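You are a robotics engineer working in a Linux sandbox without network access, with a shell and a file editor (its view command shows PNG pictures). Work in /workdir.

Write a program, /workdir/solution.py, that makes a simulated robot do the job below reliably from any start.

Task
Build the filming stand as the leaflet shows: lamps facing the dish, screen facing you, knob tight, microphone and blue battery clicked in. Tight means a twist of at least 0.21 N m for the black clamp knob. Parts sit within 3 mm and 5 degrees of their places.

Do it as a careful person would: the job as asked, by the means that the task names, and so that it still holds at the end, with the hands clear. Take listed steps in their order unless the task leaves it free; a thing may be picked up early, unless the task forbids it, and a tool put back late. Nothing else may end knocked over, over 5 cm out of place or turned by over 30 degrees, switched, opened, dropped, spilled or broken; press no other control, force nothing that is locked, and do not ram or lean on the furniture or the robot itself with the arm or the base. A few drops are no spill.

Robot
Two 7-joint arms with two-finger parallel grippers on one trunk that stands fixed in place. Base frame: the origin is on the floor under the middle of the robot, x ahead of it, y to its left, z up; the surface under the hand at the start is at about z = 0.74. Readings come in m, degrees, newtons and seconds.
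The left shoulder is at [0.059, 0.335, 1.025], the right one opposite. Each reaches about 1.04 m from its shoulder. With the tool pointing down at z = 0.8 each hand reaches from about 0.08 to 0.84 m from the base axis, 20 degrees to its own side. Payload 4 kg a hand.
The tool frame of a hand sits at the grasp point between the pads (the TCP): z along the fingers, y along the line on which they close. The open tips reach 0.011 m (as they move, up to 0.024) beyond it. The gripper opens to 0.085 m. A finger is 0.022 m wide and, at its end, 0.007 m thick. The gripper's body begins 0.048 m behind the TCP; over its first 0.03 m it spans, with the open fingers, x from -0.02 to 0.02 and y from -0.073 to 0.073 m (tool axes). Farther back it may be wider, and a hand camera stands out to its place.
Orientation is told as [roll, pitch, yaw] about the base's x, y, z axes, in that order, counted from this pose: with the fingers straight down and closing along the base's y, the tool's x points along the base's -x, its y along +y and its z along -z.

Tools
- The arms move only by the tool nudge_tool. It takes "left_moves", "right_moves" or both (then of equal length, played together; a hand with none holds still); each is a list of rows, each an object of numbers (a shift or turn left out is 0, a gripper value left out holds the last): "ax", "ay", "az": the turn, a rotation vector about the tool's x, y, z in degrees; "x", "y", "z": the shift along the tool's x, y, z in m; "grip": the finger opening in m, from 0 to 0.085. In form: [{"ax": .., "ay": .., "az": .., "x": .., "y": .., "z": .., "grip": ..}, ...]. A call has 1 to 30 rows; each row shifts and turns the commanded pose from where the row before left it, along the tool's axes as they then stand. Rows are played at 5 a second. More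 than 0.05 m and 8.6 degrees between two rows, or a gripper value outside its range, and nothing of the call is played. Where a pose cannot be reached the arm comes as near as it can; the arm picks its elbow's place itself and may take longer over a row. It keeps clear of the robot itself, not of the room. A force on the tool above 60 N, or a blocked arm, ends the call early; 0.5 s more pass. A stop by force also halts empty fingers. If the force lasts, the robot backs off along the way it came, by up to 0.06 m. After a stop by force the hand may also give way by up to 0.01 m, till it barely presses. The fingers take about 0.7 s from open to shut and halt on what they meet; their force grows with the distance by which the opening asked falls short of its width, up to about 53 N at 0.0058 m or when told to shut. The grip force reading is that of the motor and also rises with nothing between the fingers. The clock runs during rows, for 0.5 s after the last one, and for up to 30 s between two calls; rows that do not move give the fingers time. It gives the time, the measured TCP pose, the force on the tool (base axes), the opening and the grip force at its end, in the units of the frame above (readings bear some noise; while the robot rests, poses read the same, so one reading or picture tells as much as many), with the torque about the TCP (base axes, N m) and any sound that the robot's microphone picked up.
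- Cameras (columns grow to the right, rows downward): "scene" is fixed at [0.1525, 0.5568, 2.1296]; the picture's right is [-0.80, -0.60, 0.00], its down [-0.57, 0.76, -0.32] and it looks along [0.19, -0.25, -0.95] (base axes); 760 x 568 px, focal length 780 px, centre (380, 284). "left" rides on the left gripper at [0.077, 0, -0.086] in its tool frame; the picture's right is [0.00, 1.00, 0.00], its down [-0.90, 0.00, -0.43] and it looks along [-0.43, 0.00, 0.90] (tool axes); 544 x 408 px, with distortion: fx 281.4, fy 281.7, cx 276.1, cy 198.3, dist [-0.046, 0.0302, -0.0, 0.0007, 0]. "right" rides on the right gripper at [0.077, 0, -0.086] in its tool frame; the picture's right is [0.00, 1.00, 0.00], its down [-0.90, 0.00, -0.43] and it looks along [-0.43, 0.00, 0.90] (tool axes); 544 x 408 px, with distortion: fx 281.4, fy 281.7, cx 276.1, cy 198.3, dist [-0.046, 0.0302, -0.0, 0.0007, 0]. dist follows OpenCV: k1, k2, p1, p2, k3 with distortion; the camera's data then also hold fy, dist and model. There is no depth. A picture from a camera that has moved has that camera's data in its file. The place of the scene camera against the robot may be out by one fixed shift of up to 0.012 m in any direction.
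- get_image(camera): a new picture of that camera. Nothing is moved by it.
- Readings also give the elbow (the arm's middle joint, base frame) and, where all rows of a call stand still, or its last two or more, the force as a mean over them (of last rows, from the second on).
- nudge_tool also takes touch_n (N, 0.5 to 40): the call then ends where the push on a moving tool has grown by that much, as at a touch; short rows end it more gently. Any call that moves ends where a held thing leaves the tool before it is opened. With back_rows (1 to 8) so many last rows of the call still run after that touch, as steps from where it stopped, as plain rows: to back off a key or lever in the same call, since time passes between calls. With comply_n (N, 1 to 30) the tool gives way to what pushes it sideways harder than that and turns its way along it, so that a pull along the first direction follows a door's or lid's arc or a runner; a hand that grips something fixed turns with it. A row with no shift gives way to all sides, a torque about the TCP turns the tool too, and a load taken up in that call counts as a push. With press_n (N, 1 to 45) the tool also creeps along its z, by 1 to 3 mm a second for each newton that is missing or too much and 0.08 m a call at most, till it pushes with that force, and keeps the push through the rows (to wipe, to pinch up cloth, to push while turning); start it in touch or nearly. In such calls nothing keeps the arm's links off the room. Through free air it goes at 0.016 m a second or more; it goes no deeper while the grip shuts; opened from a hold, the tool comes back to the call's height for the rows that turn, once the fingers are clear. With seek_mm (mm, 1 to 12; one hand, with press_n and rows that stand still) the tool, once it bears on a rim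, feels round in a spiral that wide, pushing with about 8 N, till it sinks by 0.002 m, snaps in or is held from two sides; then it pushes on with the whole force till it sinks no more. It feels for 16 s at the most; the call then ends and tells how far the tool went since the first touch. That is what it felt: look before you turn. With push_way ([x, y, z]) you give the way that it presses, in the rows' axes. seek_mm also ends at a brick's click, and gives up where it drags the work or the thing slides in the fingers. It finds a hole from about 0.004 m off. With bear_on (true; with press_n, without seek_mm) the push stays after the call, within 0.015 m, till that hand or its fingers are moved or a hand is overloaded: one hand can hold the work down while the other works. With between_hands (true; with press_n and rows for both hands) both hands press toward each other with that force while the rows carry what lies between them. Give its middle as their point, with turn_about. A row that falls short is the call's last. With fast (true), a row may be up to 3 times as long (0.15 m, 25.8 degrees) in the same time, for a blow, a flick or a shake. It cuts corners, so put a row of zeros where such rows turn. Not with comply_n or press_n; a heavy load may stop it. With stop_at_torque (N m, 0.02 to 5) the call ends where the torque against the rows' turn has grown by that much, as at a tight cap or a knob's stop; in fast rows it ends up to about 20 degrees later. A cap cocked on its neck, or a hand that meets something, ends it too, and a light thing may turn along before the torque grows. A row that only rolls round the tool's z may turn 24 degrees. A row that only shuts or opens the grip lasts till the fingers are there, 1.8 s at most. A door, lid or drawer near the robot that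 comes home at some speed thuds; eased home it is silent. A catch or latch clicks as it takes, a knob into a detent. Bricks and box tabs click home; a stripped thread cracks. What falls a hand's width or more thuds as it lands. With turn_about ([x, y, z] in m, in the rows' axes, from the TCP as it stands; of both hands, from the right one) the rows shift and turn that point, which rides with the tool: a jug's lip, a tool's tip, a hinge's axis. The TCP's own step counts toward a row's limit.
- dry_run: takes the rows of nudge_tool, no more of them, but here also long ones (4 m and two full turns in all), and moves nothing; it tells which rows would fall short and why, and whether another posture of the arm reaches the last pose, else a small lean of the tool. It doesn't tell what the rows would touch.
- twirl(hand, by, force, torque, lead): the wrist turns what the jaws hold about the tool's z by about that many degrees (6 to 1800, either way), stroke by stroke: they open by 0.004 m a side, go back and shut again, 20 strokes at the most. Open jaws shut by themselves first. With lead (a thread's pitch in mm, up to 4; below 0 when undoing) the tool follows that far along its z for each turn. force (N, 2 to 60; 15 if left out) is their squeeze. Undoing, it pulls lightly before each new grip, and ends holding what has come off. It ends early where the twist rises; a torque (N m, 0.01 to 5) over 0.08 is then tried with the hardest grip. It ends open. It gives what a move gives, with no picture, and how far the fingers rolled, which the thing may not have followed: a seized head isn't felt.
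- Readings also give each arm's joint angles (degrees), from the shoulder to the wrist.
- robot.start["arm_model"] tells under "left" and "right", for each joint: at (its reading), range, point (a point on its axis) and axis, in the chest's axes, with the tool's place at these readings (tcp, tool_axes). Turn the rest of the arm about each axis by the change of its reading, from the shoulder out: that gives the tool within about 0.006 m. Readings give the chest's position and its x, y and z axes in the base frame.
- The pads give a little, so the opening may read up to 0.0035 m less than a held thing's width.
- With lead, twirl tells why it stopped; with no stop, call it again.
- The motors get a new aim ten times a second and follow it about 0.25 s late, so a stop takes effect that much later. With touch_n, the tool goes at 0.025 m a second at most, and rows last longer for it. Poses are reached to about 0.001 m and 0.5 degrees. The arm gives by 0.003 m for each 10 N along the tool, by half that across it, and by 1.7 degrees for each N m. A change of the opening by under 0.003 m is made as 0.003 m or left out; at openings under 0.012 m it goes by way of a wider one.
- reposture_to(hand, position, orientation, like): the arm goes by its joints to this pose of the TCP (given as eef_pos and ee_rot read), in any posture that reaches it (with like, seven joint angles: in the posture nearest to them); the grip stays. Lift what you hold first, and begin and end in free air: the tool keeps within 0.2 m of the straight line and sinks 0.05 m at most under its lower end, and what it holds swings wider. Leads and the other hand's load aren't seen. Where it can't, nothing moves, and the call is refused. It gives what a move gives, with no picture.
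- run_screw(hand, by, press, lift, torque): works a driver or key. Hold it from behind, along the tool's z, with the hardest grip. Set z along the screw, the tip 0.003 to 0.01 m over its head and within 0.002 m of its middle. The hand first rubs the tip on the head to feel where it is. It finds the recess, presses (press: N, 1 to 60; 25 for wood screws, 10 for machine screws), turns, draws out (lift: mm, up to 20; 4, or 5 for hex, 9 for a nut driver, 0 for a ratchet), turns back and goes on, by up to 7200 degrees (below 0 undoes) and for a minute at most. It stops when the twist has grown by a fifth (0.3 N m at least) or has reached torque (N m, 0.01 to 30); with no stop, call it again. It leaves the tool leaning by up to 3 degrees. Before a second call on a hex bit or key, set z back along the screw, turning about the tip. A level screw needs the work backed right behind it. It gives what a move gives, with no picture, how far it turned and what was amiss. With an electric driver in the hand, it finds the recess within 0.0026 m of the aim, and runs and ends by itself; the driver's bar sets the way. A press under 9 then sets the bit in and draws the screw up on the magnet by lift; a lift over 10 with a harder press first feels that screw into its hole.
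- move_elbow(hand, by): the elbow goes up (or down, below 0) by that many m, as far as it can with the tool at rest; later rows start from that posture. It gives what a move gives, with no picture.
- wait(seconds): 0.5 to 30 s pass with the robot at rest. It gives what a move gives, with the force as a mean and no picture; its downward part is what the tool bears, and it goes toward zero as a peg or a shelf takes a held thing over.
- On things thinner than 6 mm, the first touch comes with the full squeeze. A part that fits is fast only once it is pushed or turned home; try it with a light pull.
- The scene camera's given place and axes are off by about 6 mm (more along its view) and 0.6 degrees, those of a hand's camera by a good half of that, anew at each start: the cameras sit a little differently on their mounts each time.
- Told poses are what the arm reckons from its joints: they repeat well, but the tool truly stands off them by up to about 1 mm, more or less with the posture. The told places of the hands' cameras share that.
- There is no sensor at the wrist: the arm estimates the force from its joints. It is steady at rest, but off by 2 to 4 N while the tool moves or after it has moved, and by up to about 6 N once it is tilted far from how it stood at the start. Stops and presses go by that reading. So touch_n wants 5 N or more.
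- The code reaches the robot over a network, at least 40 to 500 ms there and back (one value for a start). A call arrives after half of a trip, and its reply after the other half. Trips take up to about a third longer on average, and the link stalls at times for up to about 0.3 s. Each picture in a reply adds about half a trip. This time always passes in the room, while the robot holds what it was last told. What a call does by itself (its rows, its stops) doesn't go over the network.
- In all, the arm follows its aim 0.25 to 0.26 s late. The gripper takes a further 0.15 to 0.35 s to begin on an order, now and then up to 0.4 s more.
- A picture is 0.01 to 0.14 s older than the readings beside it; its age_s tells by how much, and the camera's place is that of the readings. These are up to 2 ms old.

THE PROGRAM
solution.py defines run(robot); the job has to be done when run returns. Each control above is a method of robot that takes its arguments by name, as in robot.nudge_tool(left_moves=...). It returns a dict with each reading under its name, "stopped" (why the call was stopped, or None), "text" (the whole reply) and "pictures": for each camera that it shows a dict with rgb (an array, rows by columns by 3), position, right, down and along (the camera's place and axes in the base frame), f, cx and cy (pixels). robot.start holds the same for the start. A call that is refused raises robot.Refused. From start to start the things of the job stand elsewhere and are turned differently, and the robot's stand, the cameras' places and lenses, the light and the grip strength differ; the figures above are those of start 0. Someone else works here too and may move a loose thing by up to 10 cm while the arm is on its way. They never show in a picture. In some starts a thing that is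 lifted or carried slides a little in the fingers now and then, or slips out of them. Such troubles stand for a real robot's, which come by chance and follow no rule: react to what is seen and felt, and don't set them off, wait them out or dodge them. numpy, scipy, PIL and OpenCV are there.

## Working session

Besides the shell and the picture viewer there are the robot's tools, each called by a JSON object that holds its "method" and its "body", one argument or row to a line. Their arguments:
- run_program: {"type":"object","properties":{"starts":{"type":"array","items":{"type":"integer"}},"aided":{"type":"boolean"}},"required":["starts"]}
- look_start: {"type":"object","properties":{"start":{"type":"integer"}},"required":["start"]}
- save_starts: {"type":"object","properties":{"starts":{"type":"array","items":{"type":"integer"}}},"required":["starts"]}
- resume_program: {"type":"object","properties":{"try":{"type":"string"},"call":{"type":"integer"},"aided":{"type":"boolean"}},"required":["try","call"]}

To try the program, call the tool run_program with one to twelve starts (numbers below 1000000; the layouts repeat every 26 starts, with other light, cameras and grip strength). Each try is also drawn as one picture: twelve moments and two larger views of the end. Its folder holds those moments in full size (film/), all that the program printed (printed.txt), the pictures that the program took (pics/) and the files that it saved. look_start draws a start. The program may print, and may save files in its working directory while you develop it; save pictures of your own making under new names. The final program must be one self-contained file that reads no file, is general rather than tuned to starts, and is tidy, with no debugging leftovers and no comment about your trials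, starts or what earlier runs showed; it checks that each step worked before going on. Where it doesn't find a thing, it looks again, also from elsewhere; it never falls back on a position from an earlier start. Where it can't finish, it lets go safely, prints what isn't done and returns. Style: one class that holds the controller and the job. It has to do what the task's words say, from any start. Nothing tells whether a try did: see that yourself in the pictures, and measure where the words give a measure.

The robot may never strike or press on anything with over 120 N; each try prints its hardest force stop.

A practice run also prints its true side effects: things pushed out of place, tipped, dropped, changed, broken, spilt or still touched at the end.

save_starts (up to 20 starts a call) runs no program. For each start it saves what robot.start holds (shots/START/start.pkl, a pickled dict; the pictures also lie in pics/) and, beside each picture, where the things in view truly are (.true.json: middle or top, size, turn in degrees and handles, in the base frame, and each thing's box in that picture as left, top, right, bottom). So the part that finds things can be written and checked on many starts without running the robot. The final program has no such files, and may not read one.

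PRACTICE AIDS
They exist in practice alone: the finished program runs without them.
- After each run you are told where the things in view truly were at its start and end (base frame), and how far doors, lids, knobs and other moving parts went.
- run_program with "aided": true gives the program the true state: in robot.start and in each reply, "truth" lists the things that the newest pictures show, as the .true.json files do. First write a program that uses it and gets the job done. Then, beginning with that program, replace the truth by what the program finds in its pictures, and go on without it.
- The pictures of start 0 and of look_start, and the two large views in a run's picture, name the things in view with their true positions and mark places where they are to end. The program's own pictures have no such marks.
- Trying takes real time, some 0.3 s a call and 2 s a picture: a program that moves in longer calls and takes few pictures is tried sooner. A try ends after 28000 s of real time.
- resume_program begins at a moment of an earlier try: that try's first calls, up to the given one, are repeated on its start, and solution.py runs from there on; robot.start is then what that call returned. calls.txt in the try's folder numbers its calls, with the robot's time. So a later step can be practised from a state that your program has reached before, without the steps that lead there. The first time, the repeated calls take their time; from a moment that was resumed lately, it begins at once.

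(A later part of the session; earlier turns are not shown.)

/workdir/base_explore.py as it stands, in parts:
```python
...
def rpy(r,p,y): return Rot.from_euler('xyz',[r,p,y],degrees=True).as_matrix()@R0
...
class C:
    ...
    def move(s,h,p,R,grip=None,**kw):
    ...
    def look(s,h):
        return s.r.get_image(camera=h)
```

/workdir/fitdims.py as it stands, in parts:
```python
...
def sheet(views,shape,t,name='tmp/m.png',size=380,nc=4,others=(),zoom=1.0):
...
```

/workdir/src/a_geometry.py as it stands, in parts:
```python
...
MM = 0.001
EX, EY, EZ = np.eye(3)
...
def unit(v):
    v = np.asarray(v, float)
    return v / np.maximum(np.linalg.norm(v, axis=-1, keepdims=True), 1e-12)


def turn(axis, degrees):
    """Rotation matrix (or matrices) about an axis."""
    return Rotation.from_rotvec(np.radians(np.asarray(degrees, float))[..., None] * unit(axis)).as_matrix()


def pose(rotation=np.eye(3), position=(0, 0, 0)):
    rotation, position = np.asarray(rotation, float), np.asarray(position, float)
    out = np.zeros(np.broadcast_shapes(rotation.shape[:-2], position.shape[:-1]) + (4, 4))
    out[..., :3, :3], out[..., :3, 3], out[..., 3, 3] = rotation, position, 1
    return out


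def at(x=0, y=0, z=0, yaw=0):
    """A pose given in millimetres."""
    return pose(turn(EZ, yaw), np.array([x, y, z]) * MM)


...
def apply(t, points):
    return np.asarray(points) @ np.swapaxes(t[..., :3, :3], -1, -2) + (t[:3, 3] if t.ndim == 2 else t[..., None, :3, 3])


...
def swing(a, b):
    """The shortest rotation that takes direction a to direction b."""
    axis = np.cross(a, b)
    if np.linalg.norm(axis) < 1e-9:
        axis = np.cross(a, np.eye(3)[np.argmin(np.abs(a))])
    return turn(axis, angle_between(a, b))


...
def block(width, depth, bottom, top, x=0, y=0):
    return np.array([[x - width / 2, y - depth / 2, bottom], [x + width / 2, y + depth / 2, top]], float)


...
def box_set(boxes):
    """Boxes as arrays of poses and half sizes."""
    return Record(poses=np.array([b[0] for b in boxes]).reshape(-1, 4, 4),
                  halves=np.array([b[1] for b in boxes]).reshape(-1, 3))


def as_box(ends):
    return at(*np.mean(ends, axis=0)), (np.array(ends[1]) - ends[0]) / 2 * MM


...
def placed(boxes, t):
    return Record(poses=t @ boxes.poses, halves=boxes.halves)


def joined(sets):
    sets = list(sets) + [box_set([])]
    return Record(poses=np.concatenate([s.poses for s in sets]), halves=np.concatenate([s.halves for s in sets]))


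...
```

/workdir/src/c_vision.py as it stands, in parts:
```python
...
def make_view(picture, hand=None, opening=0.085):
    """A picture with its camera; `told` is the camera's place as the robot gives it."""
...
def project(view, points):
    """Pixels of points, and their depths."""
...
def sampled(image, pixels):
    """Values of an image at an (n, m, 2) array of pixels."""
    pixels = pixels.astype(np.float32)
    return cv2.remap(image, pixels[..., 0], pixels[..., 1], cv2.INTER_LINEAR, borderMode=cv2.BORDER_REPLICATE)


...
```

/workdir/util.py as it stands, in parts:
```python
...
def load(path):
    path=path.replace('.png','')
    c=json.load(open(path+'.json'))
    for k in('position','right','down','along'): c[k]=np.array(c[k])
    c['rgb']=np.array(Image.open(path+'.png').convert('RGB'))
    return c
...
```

View /workdir/tmp/m.png

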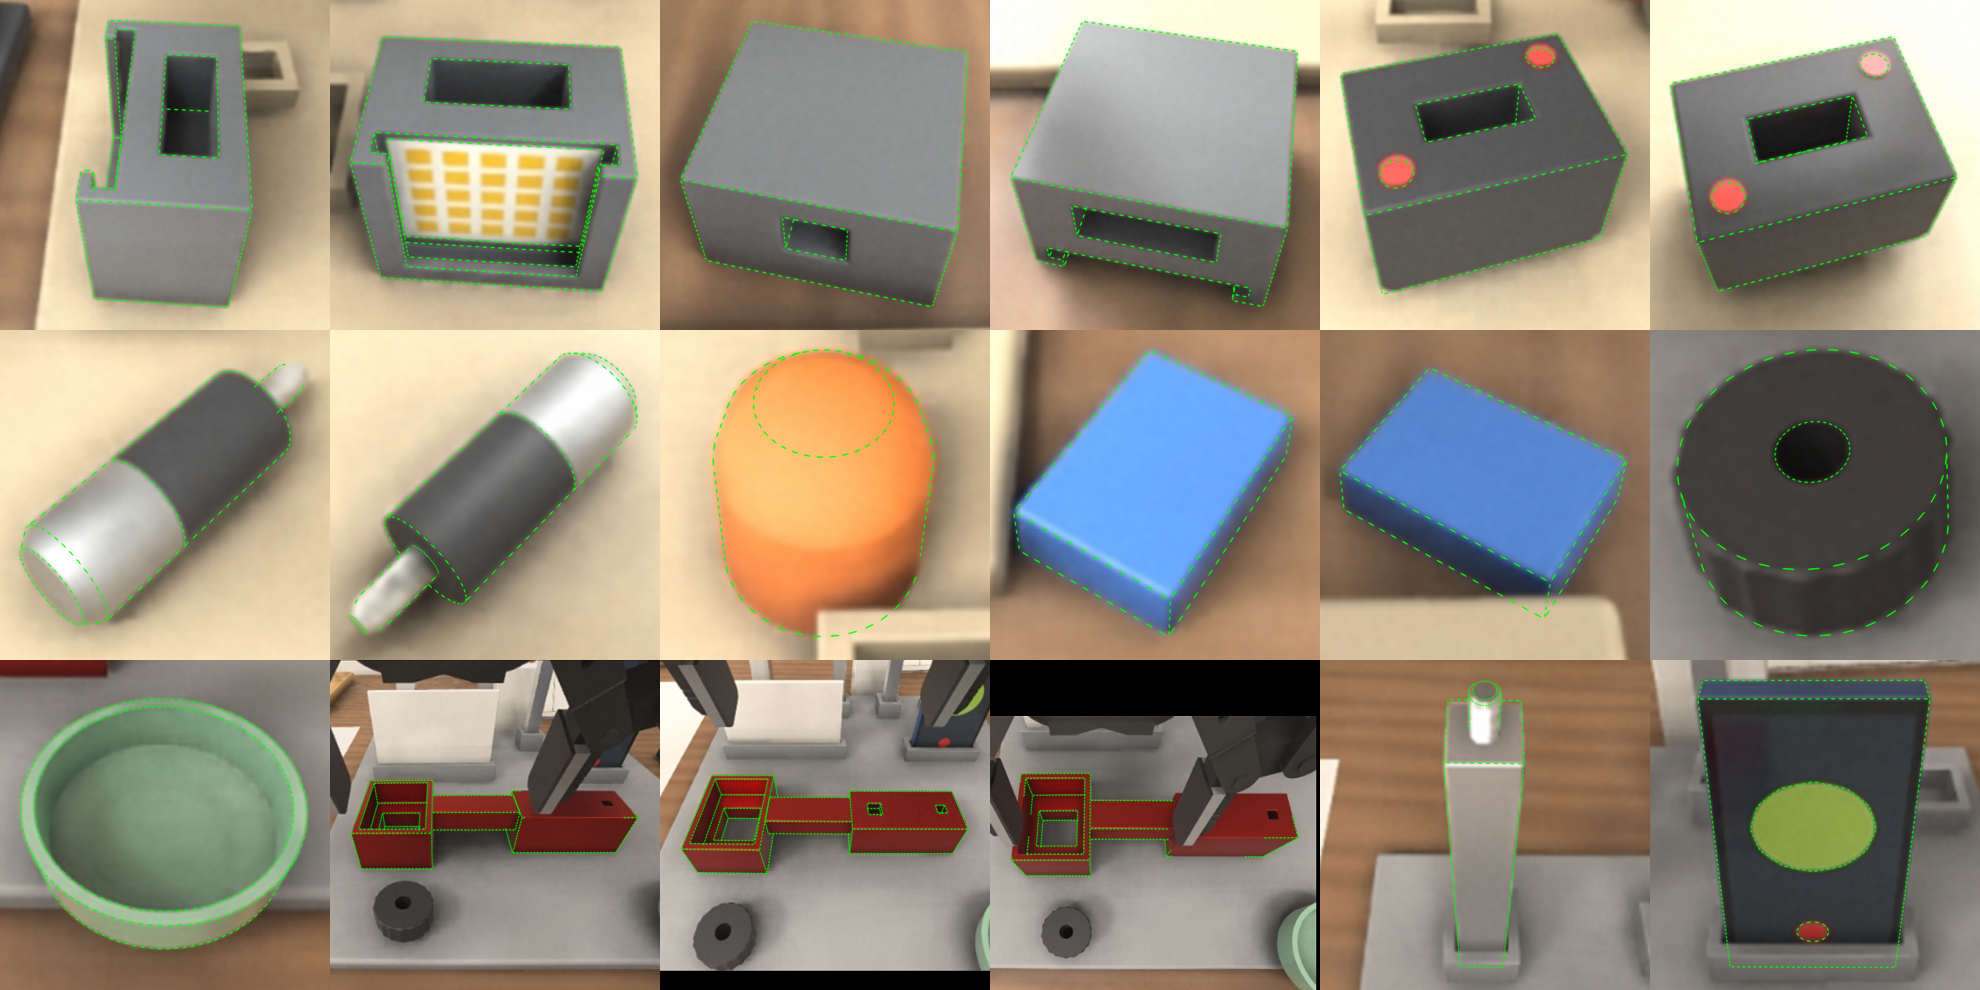

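```bash
cd /workdir
cat base_explore.py > solution.py; cat >> solution.py <<'E'
def run(robot):
    c=C(robot); log=[]
    def shot(h,name):
        r=c.look(h); o='left' if h=='right' else 'right'
        log.append(dict(name=name,hand=h,pic=r['pictures'][h],pos=c.last[h+'_eef_pos'],rot=c.last[h+'_ee_rot'],width=c.last[h+'_width'],opos=c.last[o+'_eef_pos'],orot=c.last[o+'_ee_rot'],owidth=c.last[o+'_width']))
        return r['pictures'][h]['position']
    t=time.time()
    r=robot.dry_run(left_moves=[dict(x=-0.2),dict(az=-170),dict(az=-100),dict(x=0.5),dict(z=0.1)]); print(time.time()-t,r)
    r=robot.dry_run(left_moves=[dict(x=-0.1),dict(az=60)]); print(r)
    r=robot.dry_run(left_moves=[dict(x=-0.1)]); print(r)
    p0=shot('left','a')
    for i in range(3):
        c.last=robot.nudge_tool(left_moves=[dict(x=0.0003)]); print(np.round((shot('left','a')-p0)*1000,1),c.last['left_eef_pos'],c.last['clock'])
    t=time.time();c.last=robot.nudge_tool(left_moves=[dict(x=0.1),dict(x=0.05),{},dict(x=-0.1),dict(x=-0.05)],fast=True); print(np.round((shot('left','a')-p0)*1000,1),c.last['left_eef_pos'],c.last['clock'],time.time()-t)
    t=time.time();c.last=robot.reposture_to(hand='left',position=[0.5,0.1,1.05],orientation=[0,0,90]); print(c.last['text'][:330],time.time()-t)
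    t=time.time();c.last=robot.reposture_to(hand='right',position=[0.42,-0.2,0.98],orientation=[0,-55,90]); print(c.last['text'][330:],time.time()-t)
    for yaw,g in ((90,0.085),(90,0.04),(90,0.0),(180,0.085),(180,0.0),(270,0.085)):
        c.move('left',[0.44,0.06,0.96],rpy(0,0,yaw),grip=g); c.move('left',[0.44,0.06,0.96],rpy(0,0,yaw),grip=g);c.last=robot.wait(seconds=0.5)
        shot('right','hand'); shot('left','own')
        print(c.last['left_width'],c.last['left_grasp_force'],c.last['left_joint angles'])
    c.move('right',[0.42,-0.2,1.13],rpy(0,-60,90))
    for yaw in (270,180,90):
        c.move('left',[0.44,0.06,0.96],rpy(0,0,yaw));shot('right','hand')
    pickle.dump(log,open('log.pkl','wb'))
E
```

```text
(no output)
```

{"method": "run_program", "body": {
  "starts": [8]
}}

```text
start 8: the program ran to its end; ended at 53 s after 51 calls; force stops 0; side effects: none; picture: runs/007_start8/film.png
truly, at the start (base frame, m): camera stand base middle [0.567, -0.02, 0.772], turned -95.0 degrees; small tasting dish middle [0.424, 0.214, 0.763], turned 165.0 degrees; white reflector card middle [0.61, 0.365, 0.79], turned -91.0 degrees; blue monitor middle [0.608, 0.21, 0.807], turned -91.0 degrees; white power bank middle [0.751, 0.259, 0.782], turned 94.0 degrees; square column middle [0.69, 0.394, 0.843], turned -91.0 degrees; red boom middle [0.514, 0.323, 0.766], turned 179.0 degrees; small black camera middle [0.528, -0.333, 0.773], turned -75.0 degrees; orange windshield middle [0.641, -0.403, 0.768], turned -107.0 degrees; lamp stalk middle [0.689, 0.309, 0.795], turned -91.0 degrees; grey lamp head middle [0.562, -0.205, 0.775], turned 176.0 degrees; yellow lamp battery middle [0.417, -0.155, 0.76], turned 71.0 degrees; lamp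 diffuser middle [0.693, -0.23, 0.781], turned -90.0 degrees; lamp stalk middle [0.688, 0.249, 0.795], turned -91.0 degrees; grey lamp head middle [0.615, -0.528, 0.758], turned -13.0 degrees; yellow lamp battery middle [0.72, -0.533, 0.746], turned 170.0 degrees
truly, at the end (base frame, m): camera stand base middle [0.567, -0.02, 0.772], turned -95.0 degrees; small tasting dish middle [0.424, 0.214, 0.763], turned 165.0 degrees; white reflector card middle [0.61, 0.365, 0.79], turned -91.0 degrees; blue monitor middle [0.608, 0.21, 0.807], turned -91.0 degrees; white power bank middle [0.751, 0.259, 0.782], turned 94.0 degrees; square column middle [0.69, 0.394, 0.843], turned -91.0 degrees; red boom middle [0.514, 0.323, 0.766], turned 179.0 degrees; small black camera middle [0.528, -0.333, 0.773], turned -75.0 degrees; orange windshield middle [0.641, -0.403, 0.768], turned -107.0 degrees; lamp stalk middle [0.689, 0.309, 0.795], turned -91.0 degrees; grey lamp head middle [0.562, -0.205, 0.775], turned 176.0 degrees; yellow lamp battery middle [0.417, -0.155, 0.76], turned 71.0 degrees; lamp diffuser middle [0.693, -0.23, 0.781], turned -90.0 degrees; lamp stalk middle [0.688, 0.249, 0.795], turned -91.0 degrees; grey lamp head middle [0.615, -0.528, 0.758], turned -13.0 degrees; yellow lamp battery middle [0.72, -0.533, 0.746], turned 170.0 degrees
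: 0.0852
left_grasp_force: 0.1
left_joint angles: [45.9, 27.4, 31.2, 72.8, -14.0, 83.4, 74.1]
left_elbow: [0.201, 0.1928, 1.3972]
right_eef_pos: [0.4714, -0.2708, 1.0 3.056467294692993
 0.9804]
right_ee_rot: [0.0, -55.3, 90.1]
right_wrist_force: [-1.8, 2.2, -1.5]
right_wrist_torque: [-0.06, 0.03, -0.05]
right_width: 0.0852
right_grasp_force: 0.0
right_joint angles: [-13.8, 26.1, 7.3, 115.6, -55.4, 76.6, -35.7]
right_elbow: [0.2387, -0.3802, 1.4019]
chest position: [0.0001, -0.0001, 1.0249]
chest axes: [[1.0, 0.0, 0.0], [0.0, 1.0, 0.0], [0.0, 0.0, 1.0]] 6.7937705516815186
move left [0.44 0.06 0.96] err [-0.0009  0.     -0.0003] [ 0.1 -0.  -0.1] None clock 20.6 real 1.14
move left [0.44 0.06 0.96] err [ 0.0005 -0.0001  0.0003] [ 0.1  0.1 -0.1] None clock 21.5 real 0.57
0.0852 0.1 [55.0, 27.2, 29.9, 90.3, -14.4, 66.4, 68.1]
move left [0.44 0.06 0.96] err [ 0.0004 -0.0002  0.0004] [0.1 0.1 0.4] None clock 24.4 real 0.92
move left [0.44 0.06 0.96] err [-0.0003  0.0005 -0.0003] [-0.3 -0.3 -0.1] None clock 25.4 real 0.9
0.0399 0.1 [55.0, 26.8, 29.8, 91.1, -14.4, 65.6, 68.1]
move left [0.44 0.06 0.96] err [ 0.0002  0.     -0.0003] [ 0.1  0.1 -0.1] None clock 28.1 real 0.97
move left [0.44 0.06 0.96] err [ 0.0002  0.     -0.0003] [ 0.1  0.1 -0.1] None clock 29.0 real 0.68
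0.0 33.7 [55.0, 27.2, 29.8, 90.4, -14.3, 66.3, 68.0]
move left [0.44 0.06 0.96] err [-0.0005 -0.001   0.    ] [-0.1 -0.1  0.4] None clock 33.4 real 2.19
move left [0.44 0.06 0.96] err [0.0002 0.0001 0.0001] [-0.1 -0.1 -0.2] None clock 34.2 real 0.56
0.0852 0.0 [68.2, 31.9, 52.3, 91.1, -26.5, 70.0, -10.7]
move left [0.44 0.06 0.96] err [-0.0002  0.0005  0.    ] [ 0.3  0.3 -0.2] None clock 36.9 real 0.96
move left [0.44 0.06 0.96] err [ 0.0003 -0.0002  0.    ] [ 0.  -0.1  0.3] None clock 37.7 real 0.7
0.0 33.4 [68.2, 32.0, 52.3, 91.0, -26.5, 70.1, -11.2]
move left [0.44 0.06 0.96] err [ 0.0001 -0.0001 -0.0001] [-0.2 -0.1 -0.1] None clock 42.1 real 2.22
move left [0.44 0.06 0.96] err [ 0.0002 -0.0002 -0.0002] [-0.2  0.  -0.3] None clock 43.0 real 0.71
0.0852 0.0 [77.3, 41.9, 75.0, 91.5, -41.3, 78.9, -87.3]
move right [ 0.42 -0.2   1.13] err [0.0003 0.0013 0.0001] [-0.8   0.05 -0.21] None clock 45.9 real 1.01
move left [0.44 0.06 0.96] err [-0.0005  0.0004 -0.0003] [0.2 0.3 0.2] None clock 46.7 real 0.57
move left [0.44 0.06 0.96] err [ 0.0006 -0.0001  0.001 ] [-0.  -0.1 -0.1] None clock 49.9 real 2.07
move left [0.44 0.06 0.96] err [ 0.      0.0003 -0.0009] [ 0.1 -0.2  0.2] None clock 53.0 real 2.06
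```

```bash
cd /workdir; head -8 runs/007_start8/printed.txt | cut -c1-900; sed -n 8,24p runs/007_start8/calls.txt | tr '\n' ';'; cp runs/007_start8/log.pkl data/hand8.pkl
cat > src/d_arm.py <<'E'


# ---------------------------------------------------------------------------------------------
# The hand's shape and the arm's kinematics.
# ---------------------------------------------------------------------------------------------

OPEN = 0.085
DOWN = np.diag([-1.0, 1.0, -1.0])
MOUNT = pose(np.stack([EY, turn(EY, -25.5) @ -EX, turn(EY, -25.5) @ EZ], 1), (0.077, 0, -0.086))


def tip_reach(opening):
    """How far the fingertips stand beyond the TCP at an opening."""
    return 0.011 - 0.044 + np.sqrt(0.0575 ** 2 - (np.asarray(opening) / 2 - 0.0055) ** 2)


def bar(start, end, width, thickness):
    """A box between two points of the tool's y-z plane (millimetres)."""
    start, end = np.array([0, *start]) * MM, np.array([0, *end]) * MM
    return pose(swing(EZ, unit(end - start)), (start + end) / 2), np.array([width * MM, thickness * MM, np.linalg.norm(end - start)]) / 2


def finger_boxes(opening):
    """The two finger ends in the tool frame."""
    gap, tip = opening / MM / 2, tip_reach(opening) / MM
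    return box_set([as_box(block(22, 7.5, tip - 37.5, tip, 0, side * (gap + 3.75))) for side in (-1, 1)])


def body_boxes(opening):
    """Links, palm, wrist and cameras in the tool frame."""
    gap, tip = opening / MM / 2, tip_reach(opening) / MM
    boxes = [as_box(block(44, 84, -100, -63)), as_box(block(76, 76, -152, -80)), as_box(block(94, 94, -355, -148)),
             as_box(block(60, 94, -182, -145, 62)), as_box(block(50, 16, -135, -95, 60)),
             (MOUNT @ at(z=-13), np.array([22, 22, 13]) * MM)]
    for side in (-1, 1):
        knuckle = np.array([side * (gap + 7.5), tip - 44.5])
        boxes += [bar((side * (gap + 7), tip - 23), knuckle + (side * 6, -4), 24, 15),
                  bar(knuckle + (-side * 2, 3), (side * 13.2, -77.5), 39, 12),
                  bar(knuckle + (side * 2, 3), knuckle + (side * 23, -9), 28, 15),
                  bar(knuckle + (side * 18, -3), (side * (47 + 0.36 * gap), -90 + 30 * (1 - gap / 42.5)), 20, 16)]
    return box_set(boxes)


def hand_boxes(opening):
    return joined([finger_boxes(opening), body_boxes(opening)])
E
cat > tmp/fh.py <<'E'
from fitdims import *
exec(open('src/d_arm.py').read())
cr=pickle.load(open('data/corr_right8.pkl','rb'));cl=pickle.load(open('data/corr_left8.pkl','rb'))
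def drawboxes(img,v,B,z,col=(0,255,0)):
    sg=np.array(list(itertools.product((-1,1),repeat=3)))
    for T,h in zip(B.poses,B.halves):
        px,d=project(v,apply(T,sg*h));px=(px+0.5)*z-0.5
        if d.min()<0.02: continue
        for i in range(8):
            for b in(1,2,4):
                if not i&b: cv2.line(img,tuple((px[i]*16).astype(int)),tuple((px[i|b]*16).astype(int)),col,1,cv2.LINE_AA,4)
tp=lambda p,r:pose(Rotation.from_euler('xyz',r,degrees=True).as_matrix()@DOWN,p)
if __name__=='__main__':
  T=[]
  L=pickle.load(open('data/hand8.pkl','rb'))
  H=[e for e in L if e['name']=='hand'];O=[e for e in L if e['name']=='own']
  for e in [H[i] for i in(0,3,4,6,7)]+O[:3]:
    v=make_view(e['pic']);own=e['name']=='own';v.camera=v.told@(cl if own else cr)
    img=cv2.resize((v.image/255)**0.6*255,None,fx=1.3,fy=1.3).clip(0,255).astype(np.uint8)
    drawboxes(img,v,placed(hand_boxes(e['width']),tp(e['pos'],e['rot'])) if own else placed(hand_boxes(e['owidth']),tp(e['opos'],e['orot'])),1.3)
    T.append(img[::-1,::-1][:,100:600])
  Image.fromarray(np.vstack([np.hstack(T[:4]),np.hstack(T[4:])])).save('tmp/m.png')
E
python3 tmp/fh.py
```

```text
1.8408803939819336 {'stopped': None, 'text': 'left hand would fall short: row 1, 2, 3, 4, 5 (row 1: joint 4 at its end (1 is at the shoulder); short by 0.023 m and 0.0 degrees; no clear posture reaches the last pose from here; it does with the tool turned by [11.0, -11.0, 0.0] degrees about the base axes)', 'left hand would fall short': 'row 1, 2, 3, 4, 5 (row 1: joint 4 at its end (1 is at the shoulder); short by 0.023 m and 0.0 degrees; no clear posture reaches the last pose from here; it does with the tool turned by [11.0, -11.0, 0.0] degrees about the base axes)', 'pictures': {}}
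{'stopped': None, 'text': 'left hand would fall short: row 2 (row 2: joint 6, 7 at its end (1 is at the shoulder); short by 0.0 m and 14.0 degrees; another posture of the arm reaches the last pose)', 'left hand would fall short': 'row 2 (row 2: joint 6, 7 at its end (1 is at the shoulder); short by 0.0 m and 14.0 degrees; another posture of the arm reaches the last pose)', 'pictures': {}}
{'stopped': None, 'text': 'every row is in reach', 'every row is in reach': '', 'pictures': {}}
[-0.1 -0.1  0. ] [0.5281, 0.1293, 1.0095] 1.2
[-0.1  0.1  0. ] [0.5281, 0.1295, 1.0096] 2.2
[-0.8 -0.6 -0.1] [0.5273, 0.1288, 1.0094] 3.2
[-0.8  0.2 -0.7] [0.5268, 0.1295, 1.0093] 5.2 2.087772846221924
clock: 9.7
8 2.3 s get_image;9 3.2 s nudge_tool;10 3.3 s get_image;11 5.2 s nudge_tool;12 5.2 s get_image;13 9.7 s reposture_to;14 19.4 s reposture_to;15 20.6 s nudge_tool;16 21.5 s nudge_tool;17 22.6 s wait;18 22.7 s get_image;19 23.1 s get_image;20 24.4 s nudge_tool;21 25.4 s nudge_tool;22 26.5 s wait;23 26.6 s get_image;24 26.8 s get_image;
```

View /workdir/tmp/m.png

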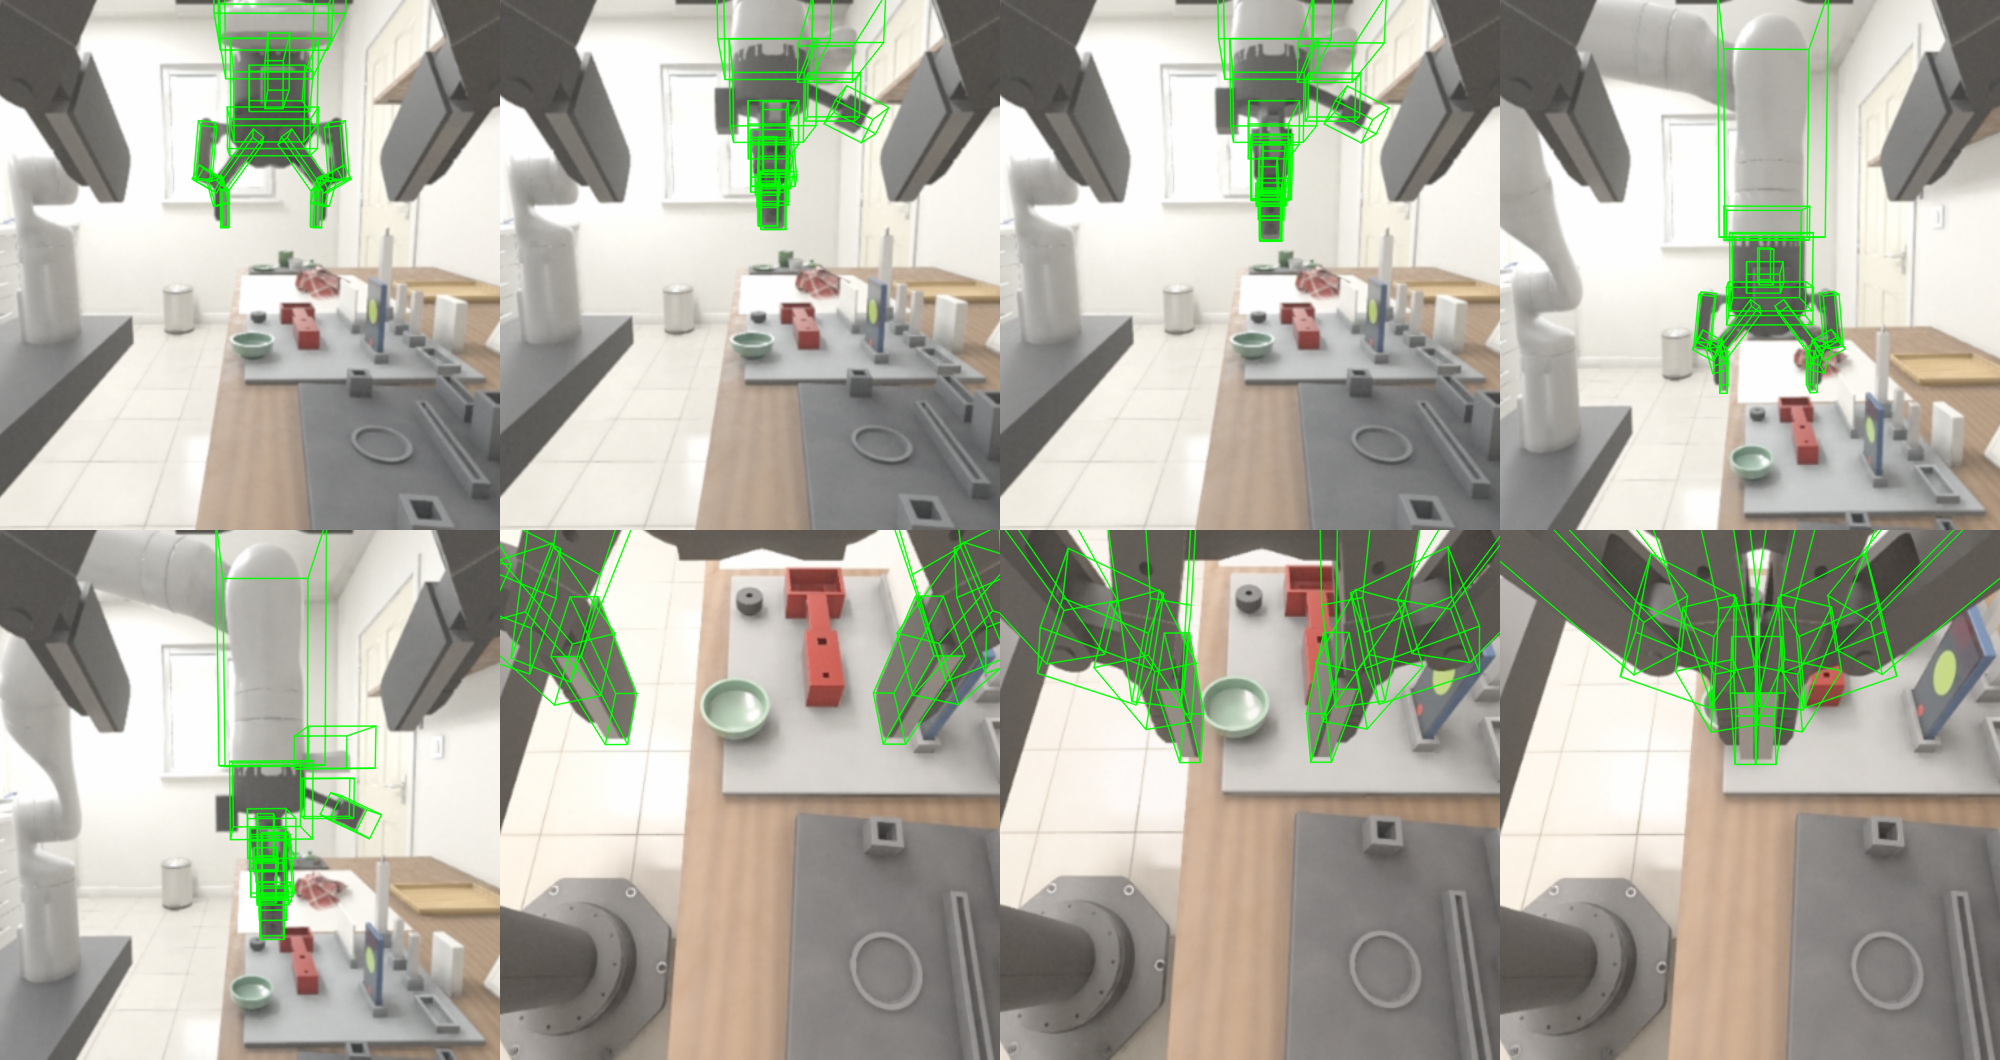

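```bash
cd /workdir; cat > tmp/fh2.py <<'E'
from tmp.fh import *
L=pickle.load(open('data/hand8.pkl','rb'));H=[e for e in L if e['name']=='hand']
T=[]
for e,ax,off in ((H[0],1,-11),(H[1],1,-11),(H[2],1,-11),(H[3],0,0)):
    v=make_view(e['pic']);v.camera=v.told@cr;tool=tp(e['opos'],e['orot'])
    k=2.6;zs=np.arange(-200,30,1/k);us=np.arange(-90,100,1/k) if ax else np.arange(-70,110,1/k)
    Z,U=np.meshgrid(zs,us,indexing='ij');P=np.zeros(Z.shape+(3,));P[...,2]=Z;P[...,ax]=U;P[...,1-ax]=off
    im=((sampled(v.image,project(v,apply(tool,P*MM))[0])/255)**0.6*255).astype(np.uint8)
    for z in range(-180,30,20): im[int((z+200)*k),::3]=(255,0,0);cv2.putText(im,str(z),(0,int((z+200)*k)),0,0.4,(255,0,0))
    for u in range(-60,100,20): im[::3,int((u-us[0])*k)]=(255,0,0);cv2.putText(im,str(u),(int((u-us[0])*k),590),0,0.4,(255,0,0))
    T.append(im)
Image.fromarray(np.hstack(T)).save('tmp/m.png')
E
python3 tmp/fh2.py
```

```text
(no output)
```

View /workdir/tmp/m.png

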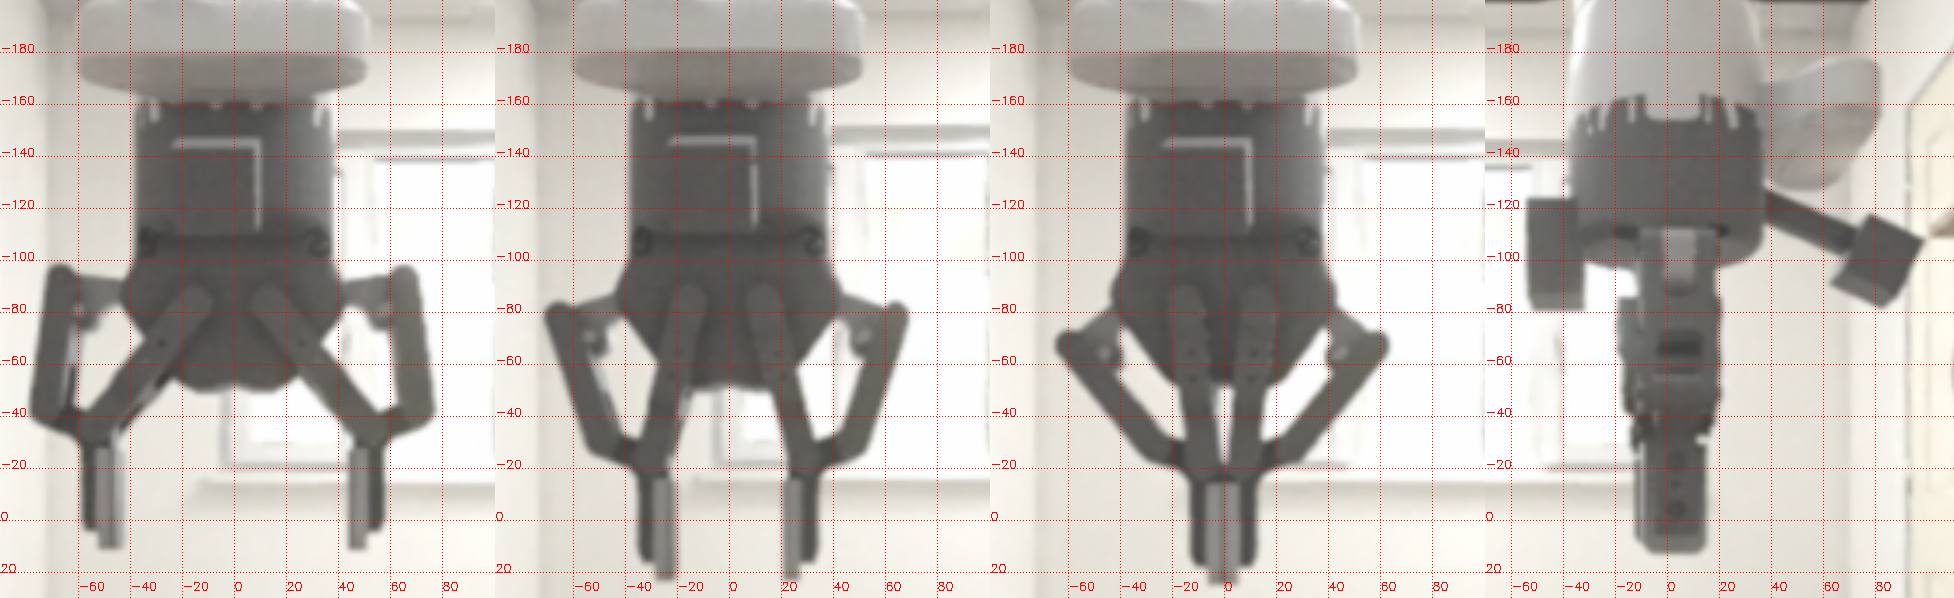

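```bash
cd /workdir; python3 - <<'E'
s=open('src/d_arm.py').read()
i=s.index('def finger_boxes')
s=s[:i]+'''def finger_boxes(opening):
    """The two finger ends in the tool frame."""
    gap, tip = opening / MM / 2, tip_reach(opening) / MM
    pads = [block(22, 7, tip - 37.5, tip, 0, side * (gap + 3.5)) for side in (-1, 1)]
    backs = [block(17, 7, tip - 40, tip - 6, 0, side * (gap + 10)) for side in (-1, 1)]
    return box_set([as_box(b) for b in pads + backs])


def link_boxes(opening):
    """The fingers' links and the palm in the tool frame."""
    gap, tip = opening / MM / 2, tip_reach(opening) / MM
    crank = [np.interp(gap, (0, 20, 42.5), values) for values in ((58, 64, 66), (-66, -80, -96))]
    boxes = [as_box(block(38, 44, -70, -48)), as_box(block(38, 88, -100, -66))]
    for side in np.array([(-1, 1), (1, 1)]):
        boxes += [bar(side * (gap + 8, tip - 41), side * (13, -84), 38, 13),
                  bar(side * (gap + 6, tip - 42), side * (gap + 33, tip - 51), 28, 14),
                  bar(side * (gap + 28, tip - 48), side * crank, 22, 14)]
    return box_set(boxes)


WRIST = box_set([as_box(block(76, 76, -160, -97)), as_box(block(88, 88, -355, -160)), as_box(block(22, 34, -124, -81, -44)),
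                 as_box(block(36, 96, -180, -143, 50)), as_box(block(36, 10, -128, -102, 54)),
                 (MOUNT @ at(z=-14), np.array([14, 14, 14]) * MM)])


def hand_boxes(opening):
    return joined([finger_boxes(opening), link_boxes(opening), WRIST])


def make_arm(model, chest):
    """The joints of an arm in the base frame, from the robot's own description of it."""
    return Record(zero=np.array(model['at']), limits=np.array(model['range']).T,
                  points=apply(chest, model['point']), axes=unit(model['axis']) @ chest[:3, :3].T,
                  tool=chest @ pose(Rotation.from_matrix(np.transpose(model['tool_axes'])).as_matrix(), model['tcp']))


def forward(arm, joints):
    """Tool poses, joint points and joint axes for an (n, 7) array of joint angles."""
    steps = turn(arm.axes, joints - arm.zero)
    r, p = np.eye(3), np.zeros((len(joints), 3))
    points, axes = [], []
    for k in range(7):
        points.append(r @ arm.points[k] + p)
        r = r @ steps[:, k]
        axes.append(r @ arm.axes[k])
        p = points[-1] - r @ arm.points[k]
    return pose(r, p) @ arm.tool, np.stack(points, 1), np.stack(axes, 1)


def pose_errors(now, wanted):
    turns = Rotation.from_matrix(wanted[:, :3, :3] @ np.swapaxes(now[:, :3, :3], 1, 2)).as_rotvec()
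    return np.hstack([wanted[:, :3, 3] - now[:, :3, 3], turns])


def joint_step(arm, joints, wanted, rest=None, weights=np.ones(7)):
    """One damped least-squares step toward tool poses; spare freedom is spent on nearing `rest`."""
    now, points, axes = forward(arm, joints)
    error = pose_errors(now, wanted)
    jacobian = np.swapaxes(np.concatenate([np.cross(axes, now[:, None, :3, 3] - points), axes], 2), 1, 2)
    drift = np.zeros_like(joints) if rest is None else 0.3 * np.radians(rest - joints)
    back = np.swapaxes(jacobian * weights, 1, 2)
    residual = (error - np.einsum('nij,nj->ni', jacobian, drift))[..., None]
    step = drift + (back @ np.linalg.solve(jacobian * weights @ np.swapaxes(jacobian, 1, 2) + 1e-4 * np.eye(6), residual))[..., 0]
    return joints + np.degrees(step / np.maximum(np.abs(step).max(1, keepdims=True) / 0.5, 1)), error
'''
open('src/d_arm.py','w').write(s)
E
cat > tmp/ik.py <<'E'
from tmp.fh import *
st=pickle.load(open('shots/8/start.pkl','rb'))
chest=pose(np.array(st['chest axes']).T,st['chest position'])
arms={h:make_arm(st['arm_model'][h],chest) for h in('left','right')}
def follow(arm,q,T1,n=20):
    T0=forward(arm,q[None])[0][0];rv=Rotation.from_matrix(T1[:3,:3]@T0[:3,:3].T).as_rotvec();q=q[None]
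    for s in np.linspace(0,1,n+1)[1:]:
        T=pose(Rotation.from_rotvec(rv*s).as_matrix()@T0[:3,:3],T0[:3,3]+(T1[:3,3]-T0[:3,3])*s)
        for _ in range(2): q,e=joint_step(arm,q,T[None])
    return q[0]
print(follow(arms['left'],np.array([55,27.2,29.8,90.4,-14.3,66.3,68]),tp([0.44,0.06,0.96],[0,0,180])),[68.2,31.9,52.3,91.1,-26.5,70,-10.7])
print(follow(arms['left'],np.array([68.2,31.9,52.3,91.1,-26.5,70,-10.7]),tp([0.44,0.06,0.96],[0,0,270])),[77.3, 41.9, 75.0, 91.5, -41.3, 78.9, -87.3])
for f,h in(('right8','right'),('left8','left')):
    L=[e for e in pickle.load(open(f'data/{f}.pkl','rb')) if e['hand']==h]
    for a,b in list(zip(L,L[1:]))[::2]:
        q=follow(arms[h],np.array(a['joints']),tp(b['pos'],b['rot']))
        print(h[0],np.round(b['pos'],2),np.round(b['rot'][1:]),np.round(b['joints']),np.round(q-b['joints']),'fk %.1f'%(1000*np.linalg.norm(forward(arms[h],np.array([b['joints']]))[0][0,:3,3]-b['pos'])))
E
python3 tmp/ik.py
```

```text
Traceback (most recent call last):
  File "/workdir/tmp/ik.py", line 11, in <module>
    print(follow(arms['left'],np.array([55,27.2,29.8,90.4,-14.3,66.3,68]),tp([0.44,0.06,0.96],[0,0,180])),[68.2,31.9,52.3,91.1,-26.5,70,-10.7])
          ~~~~~~^^^^^^^^^^^^^^^^^^^^^^^^^^^^^^^^^^^^^^^^^^^^^^^^^^^^^^^^^^^^^^^^^^^^^^^^^^^^^^^^^^^^^^^^^
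  File "/workdir/tmp/ik.py", line 6, in follow
    T0=forward(arm,q[None])[0][0];rv=Rotation.from_matrix(T1[:3,:3]@T0[:3,:3].T).as_rotvec();q=q[None]
       ~~~~~~~^^^^^^^^^^^^^
  File "<string>", line 61, in forward
  File "<string>", line 29, in turn
  File "scipy/spatial/transform/_rotation.pyx", line 1280, in scipy.spatial.transform._rotation.Rotation.from_rotvec
ValueError: Expected `rot_vec` to have shape (3,) or (N, 3), got (1, 7, 3)
```

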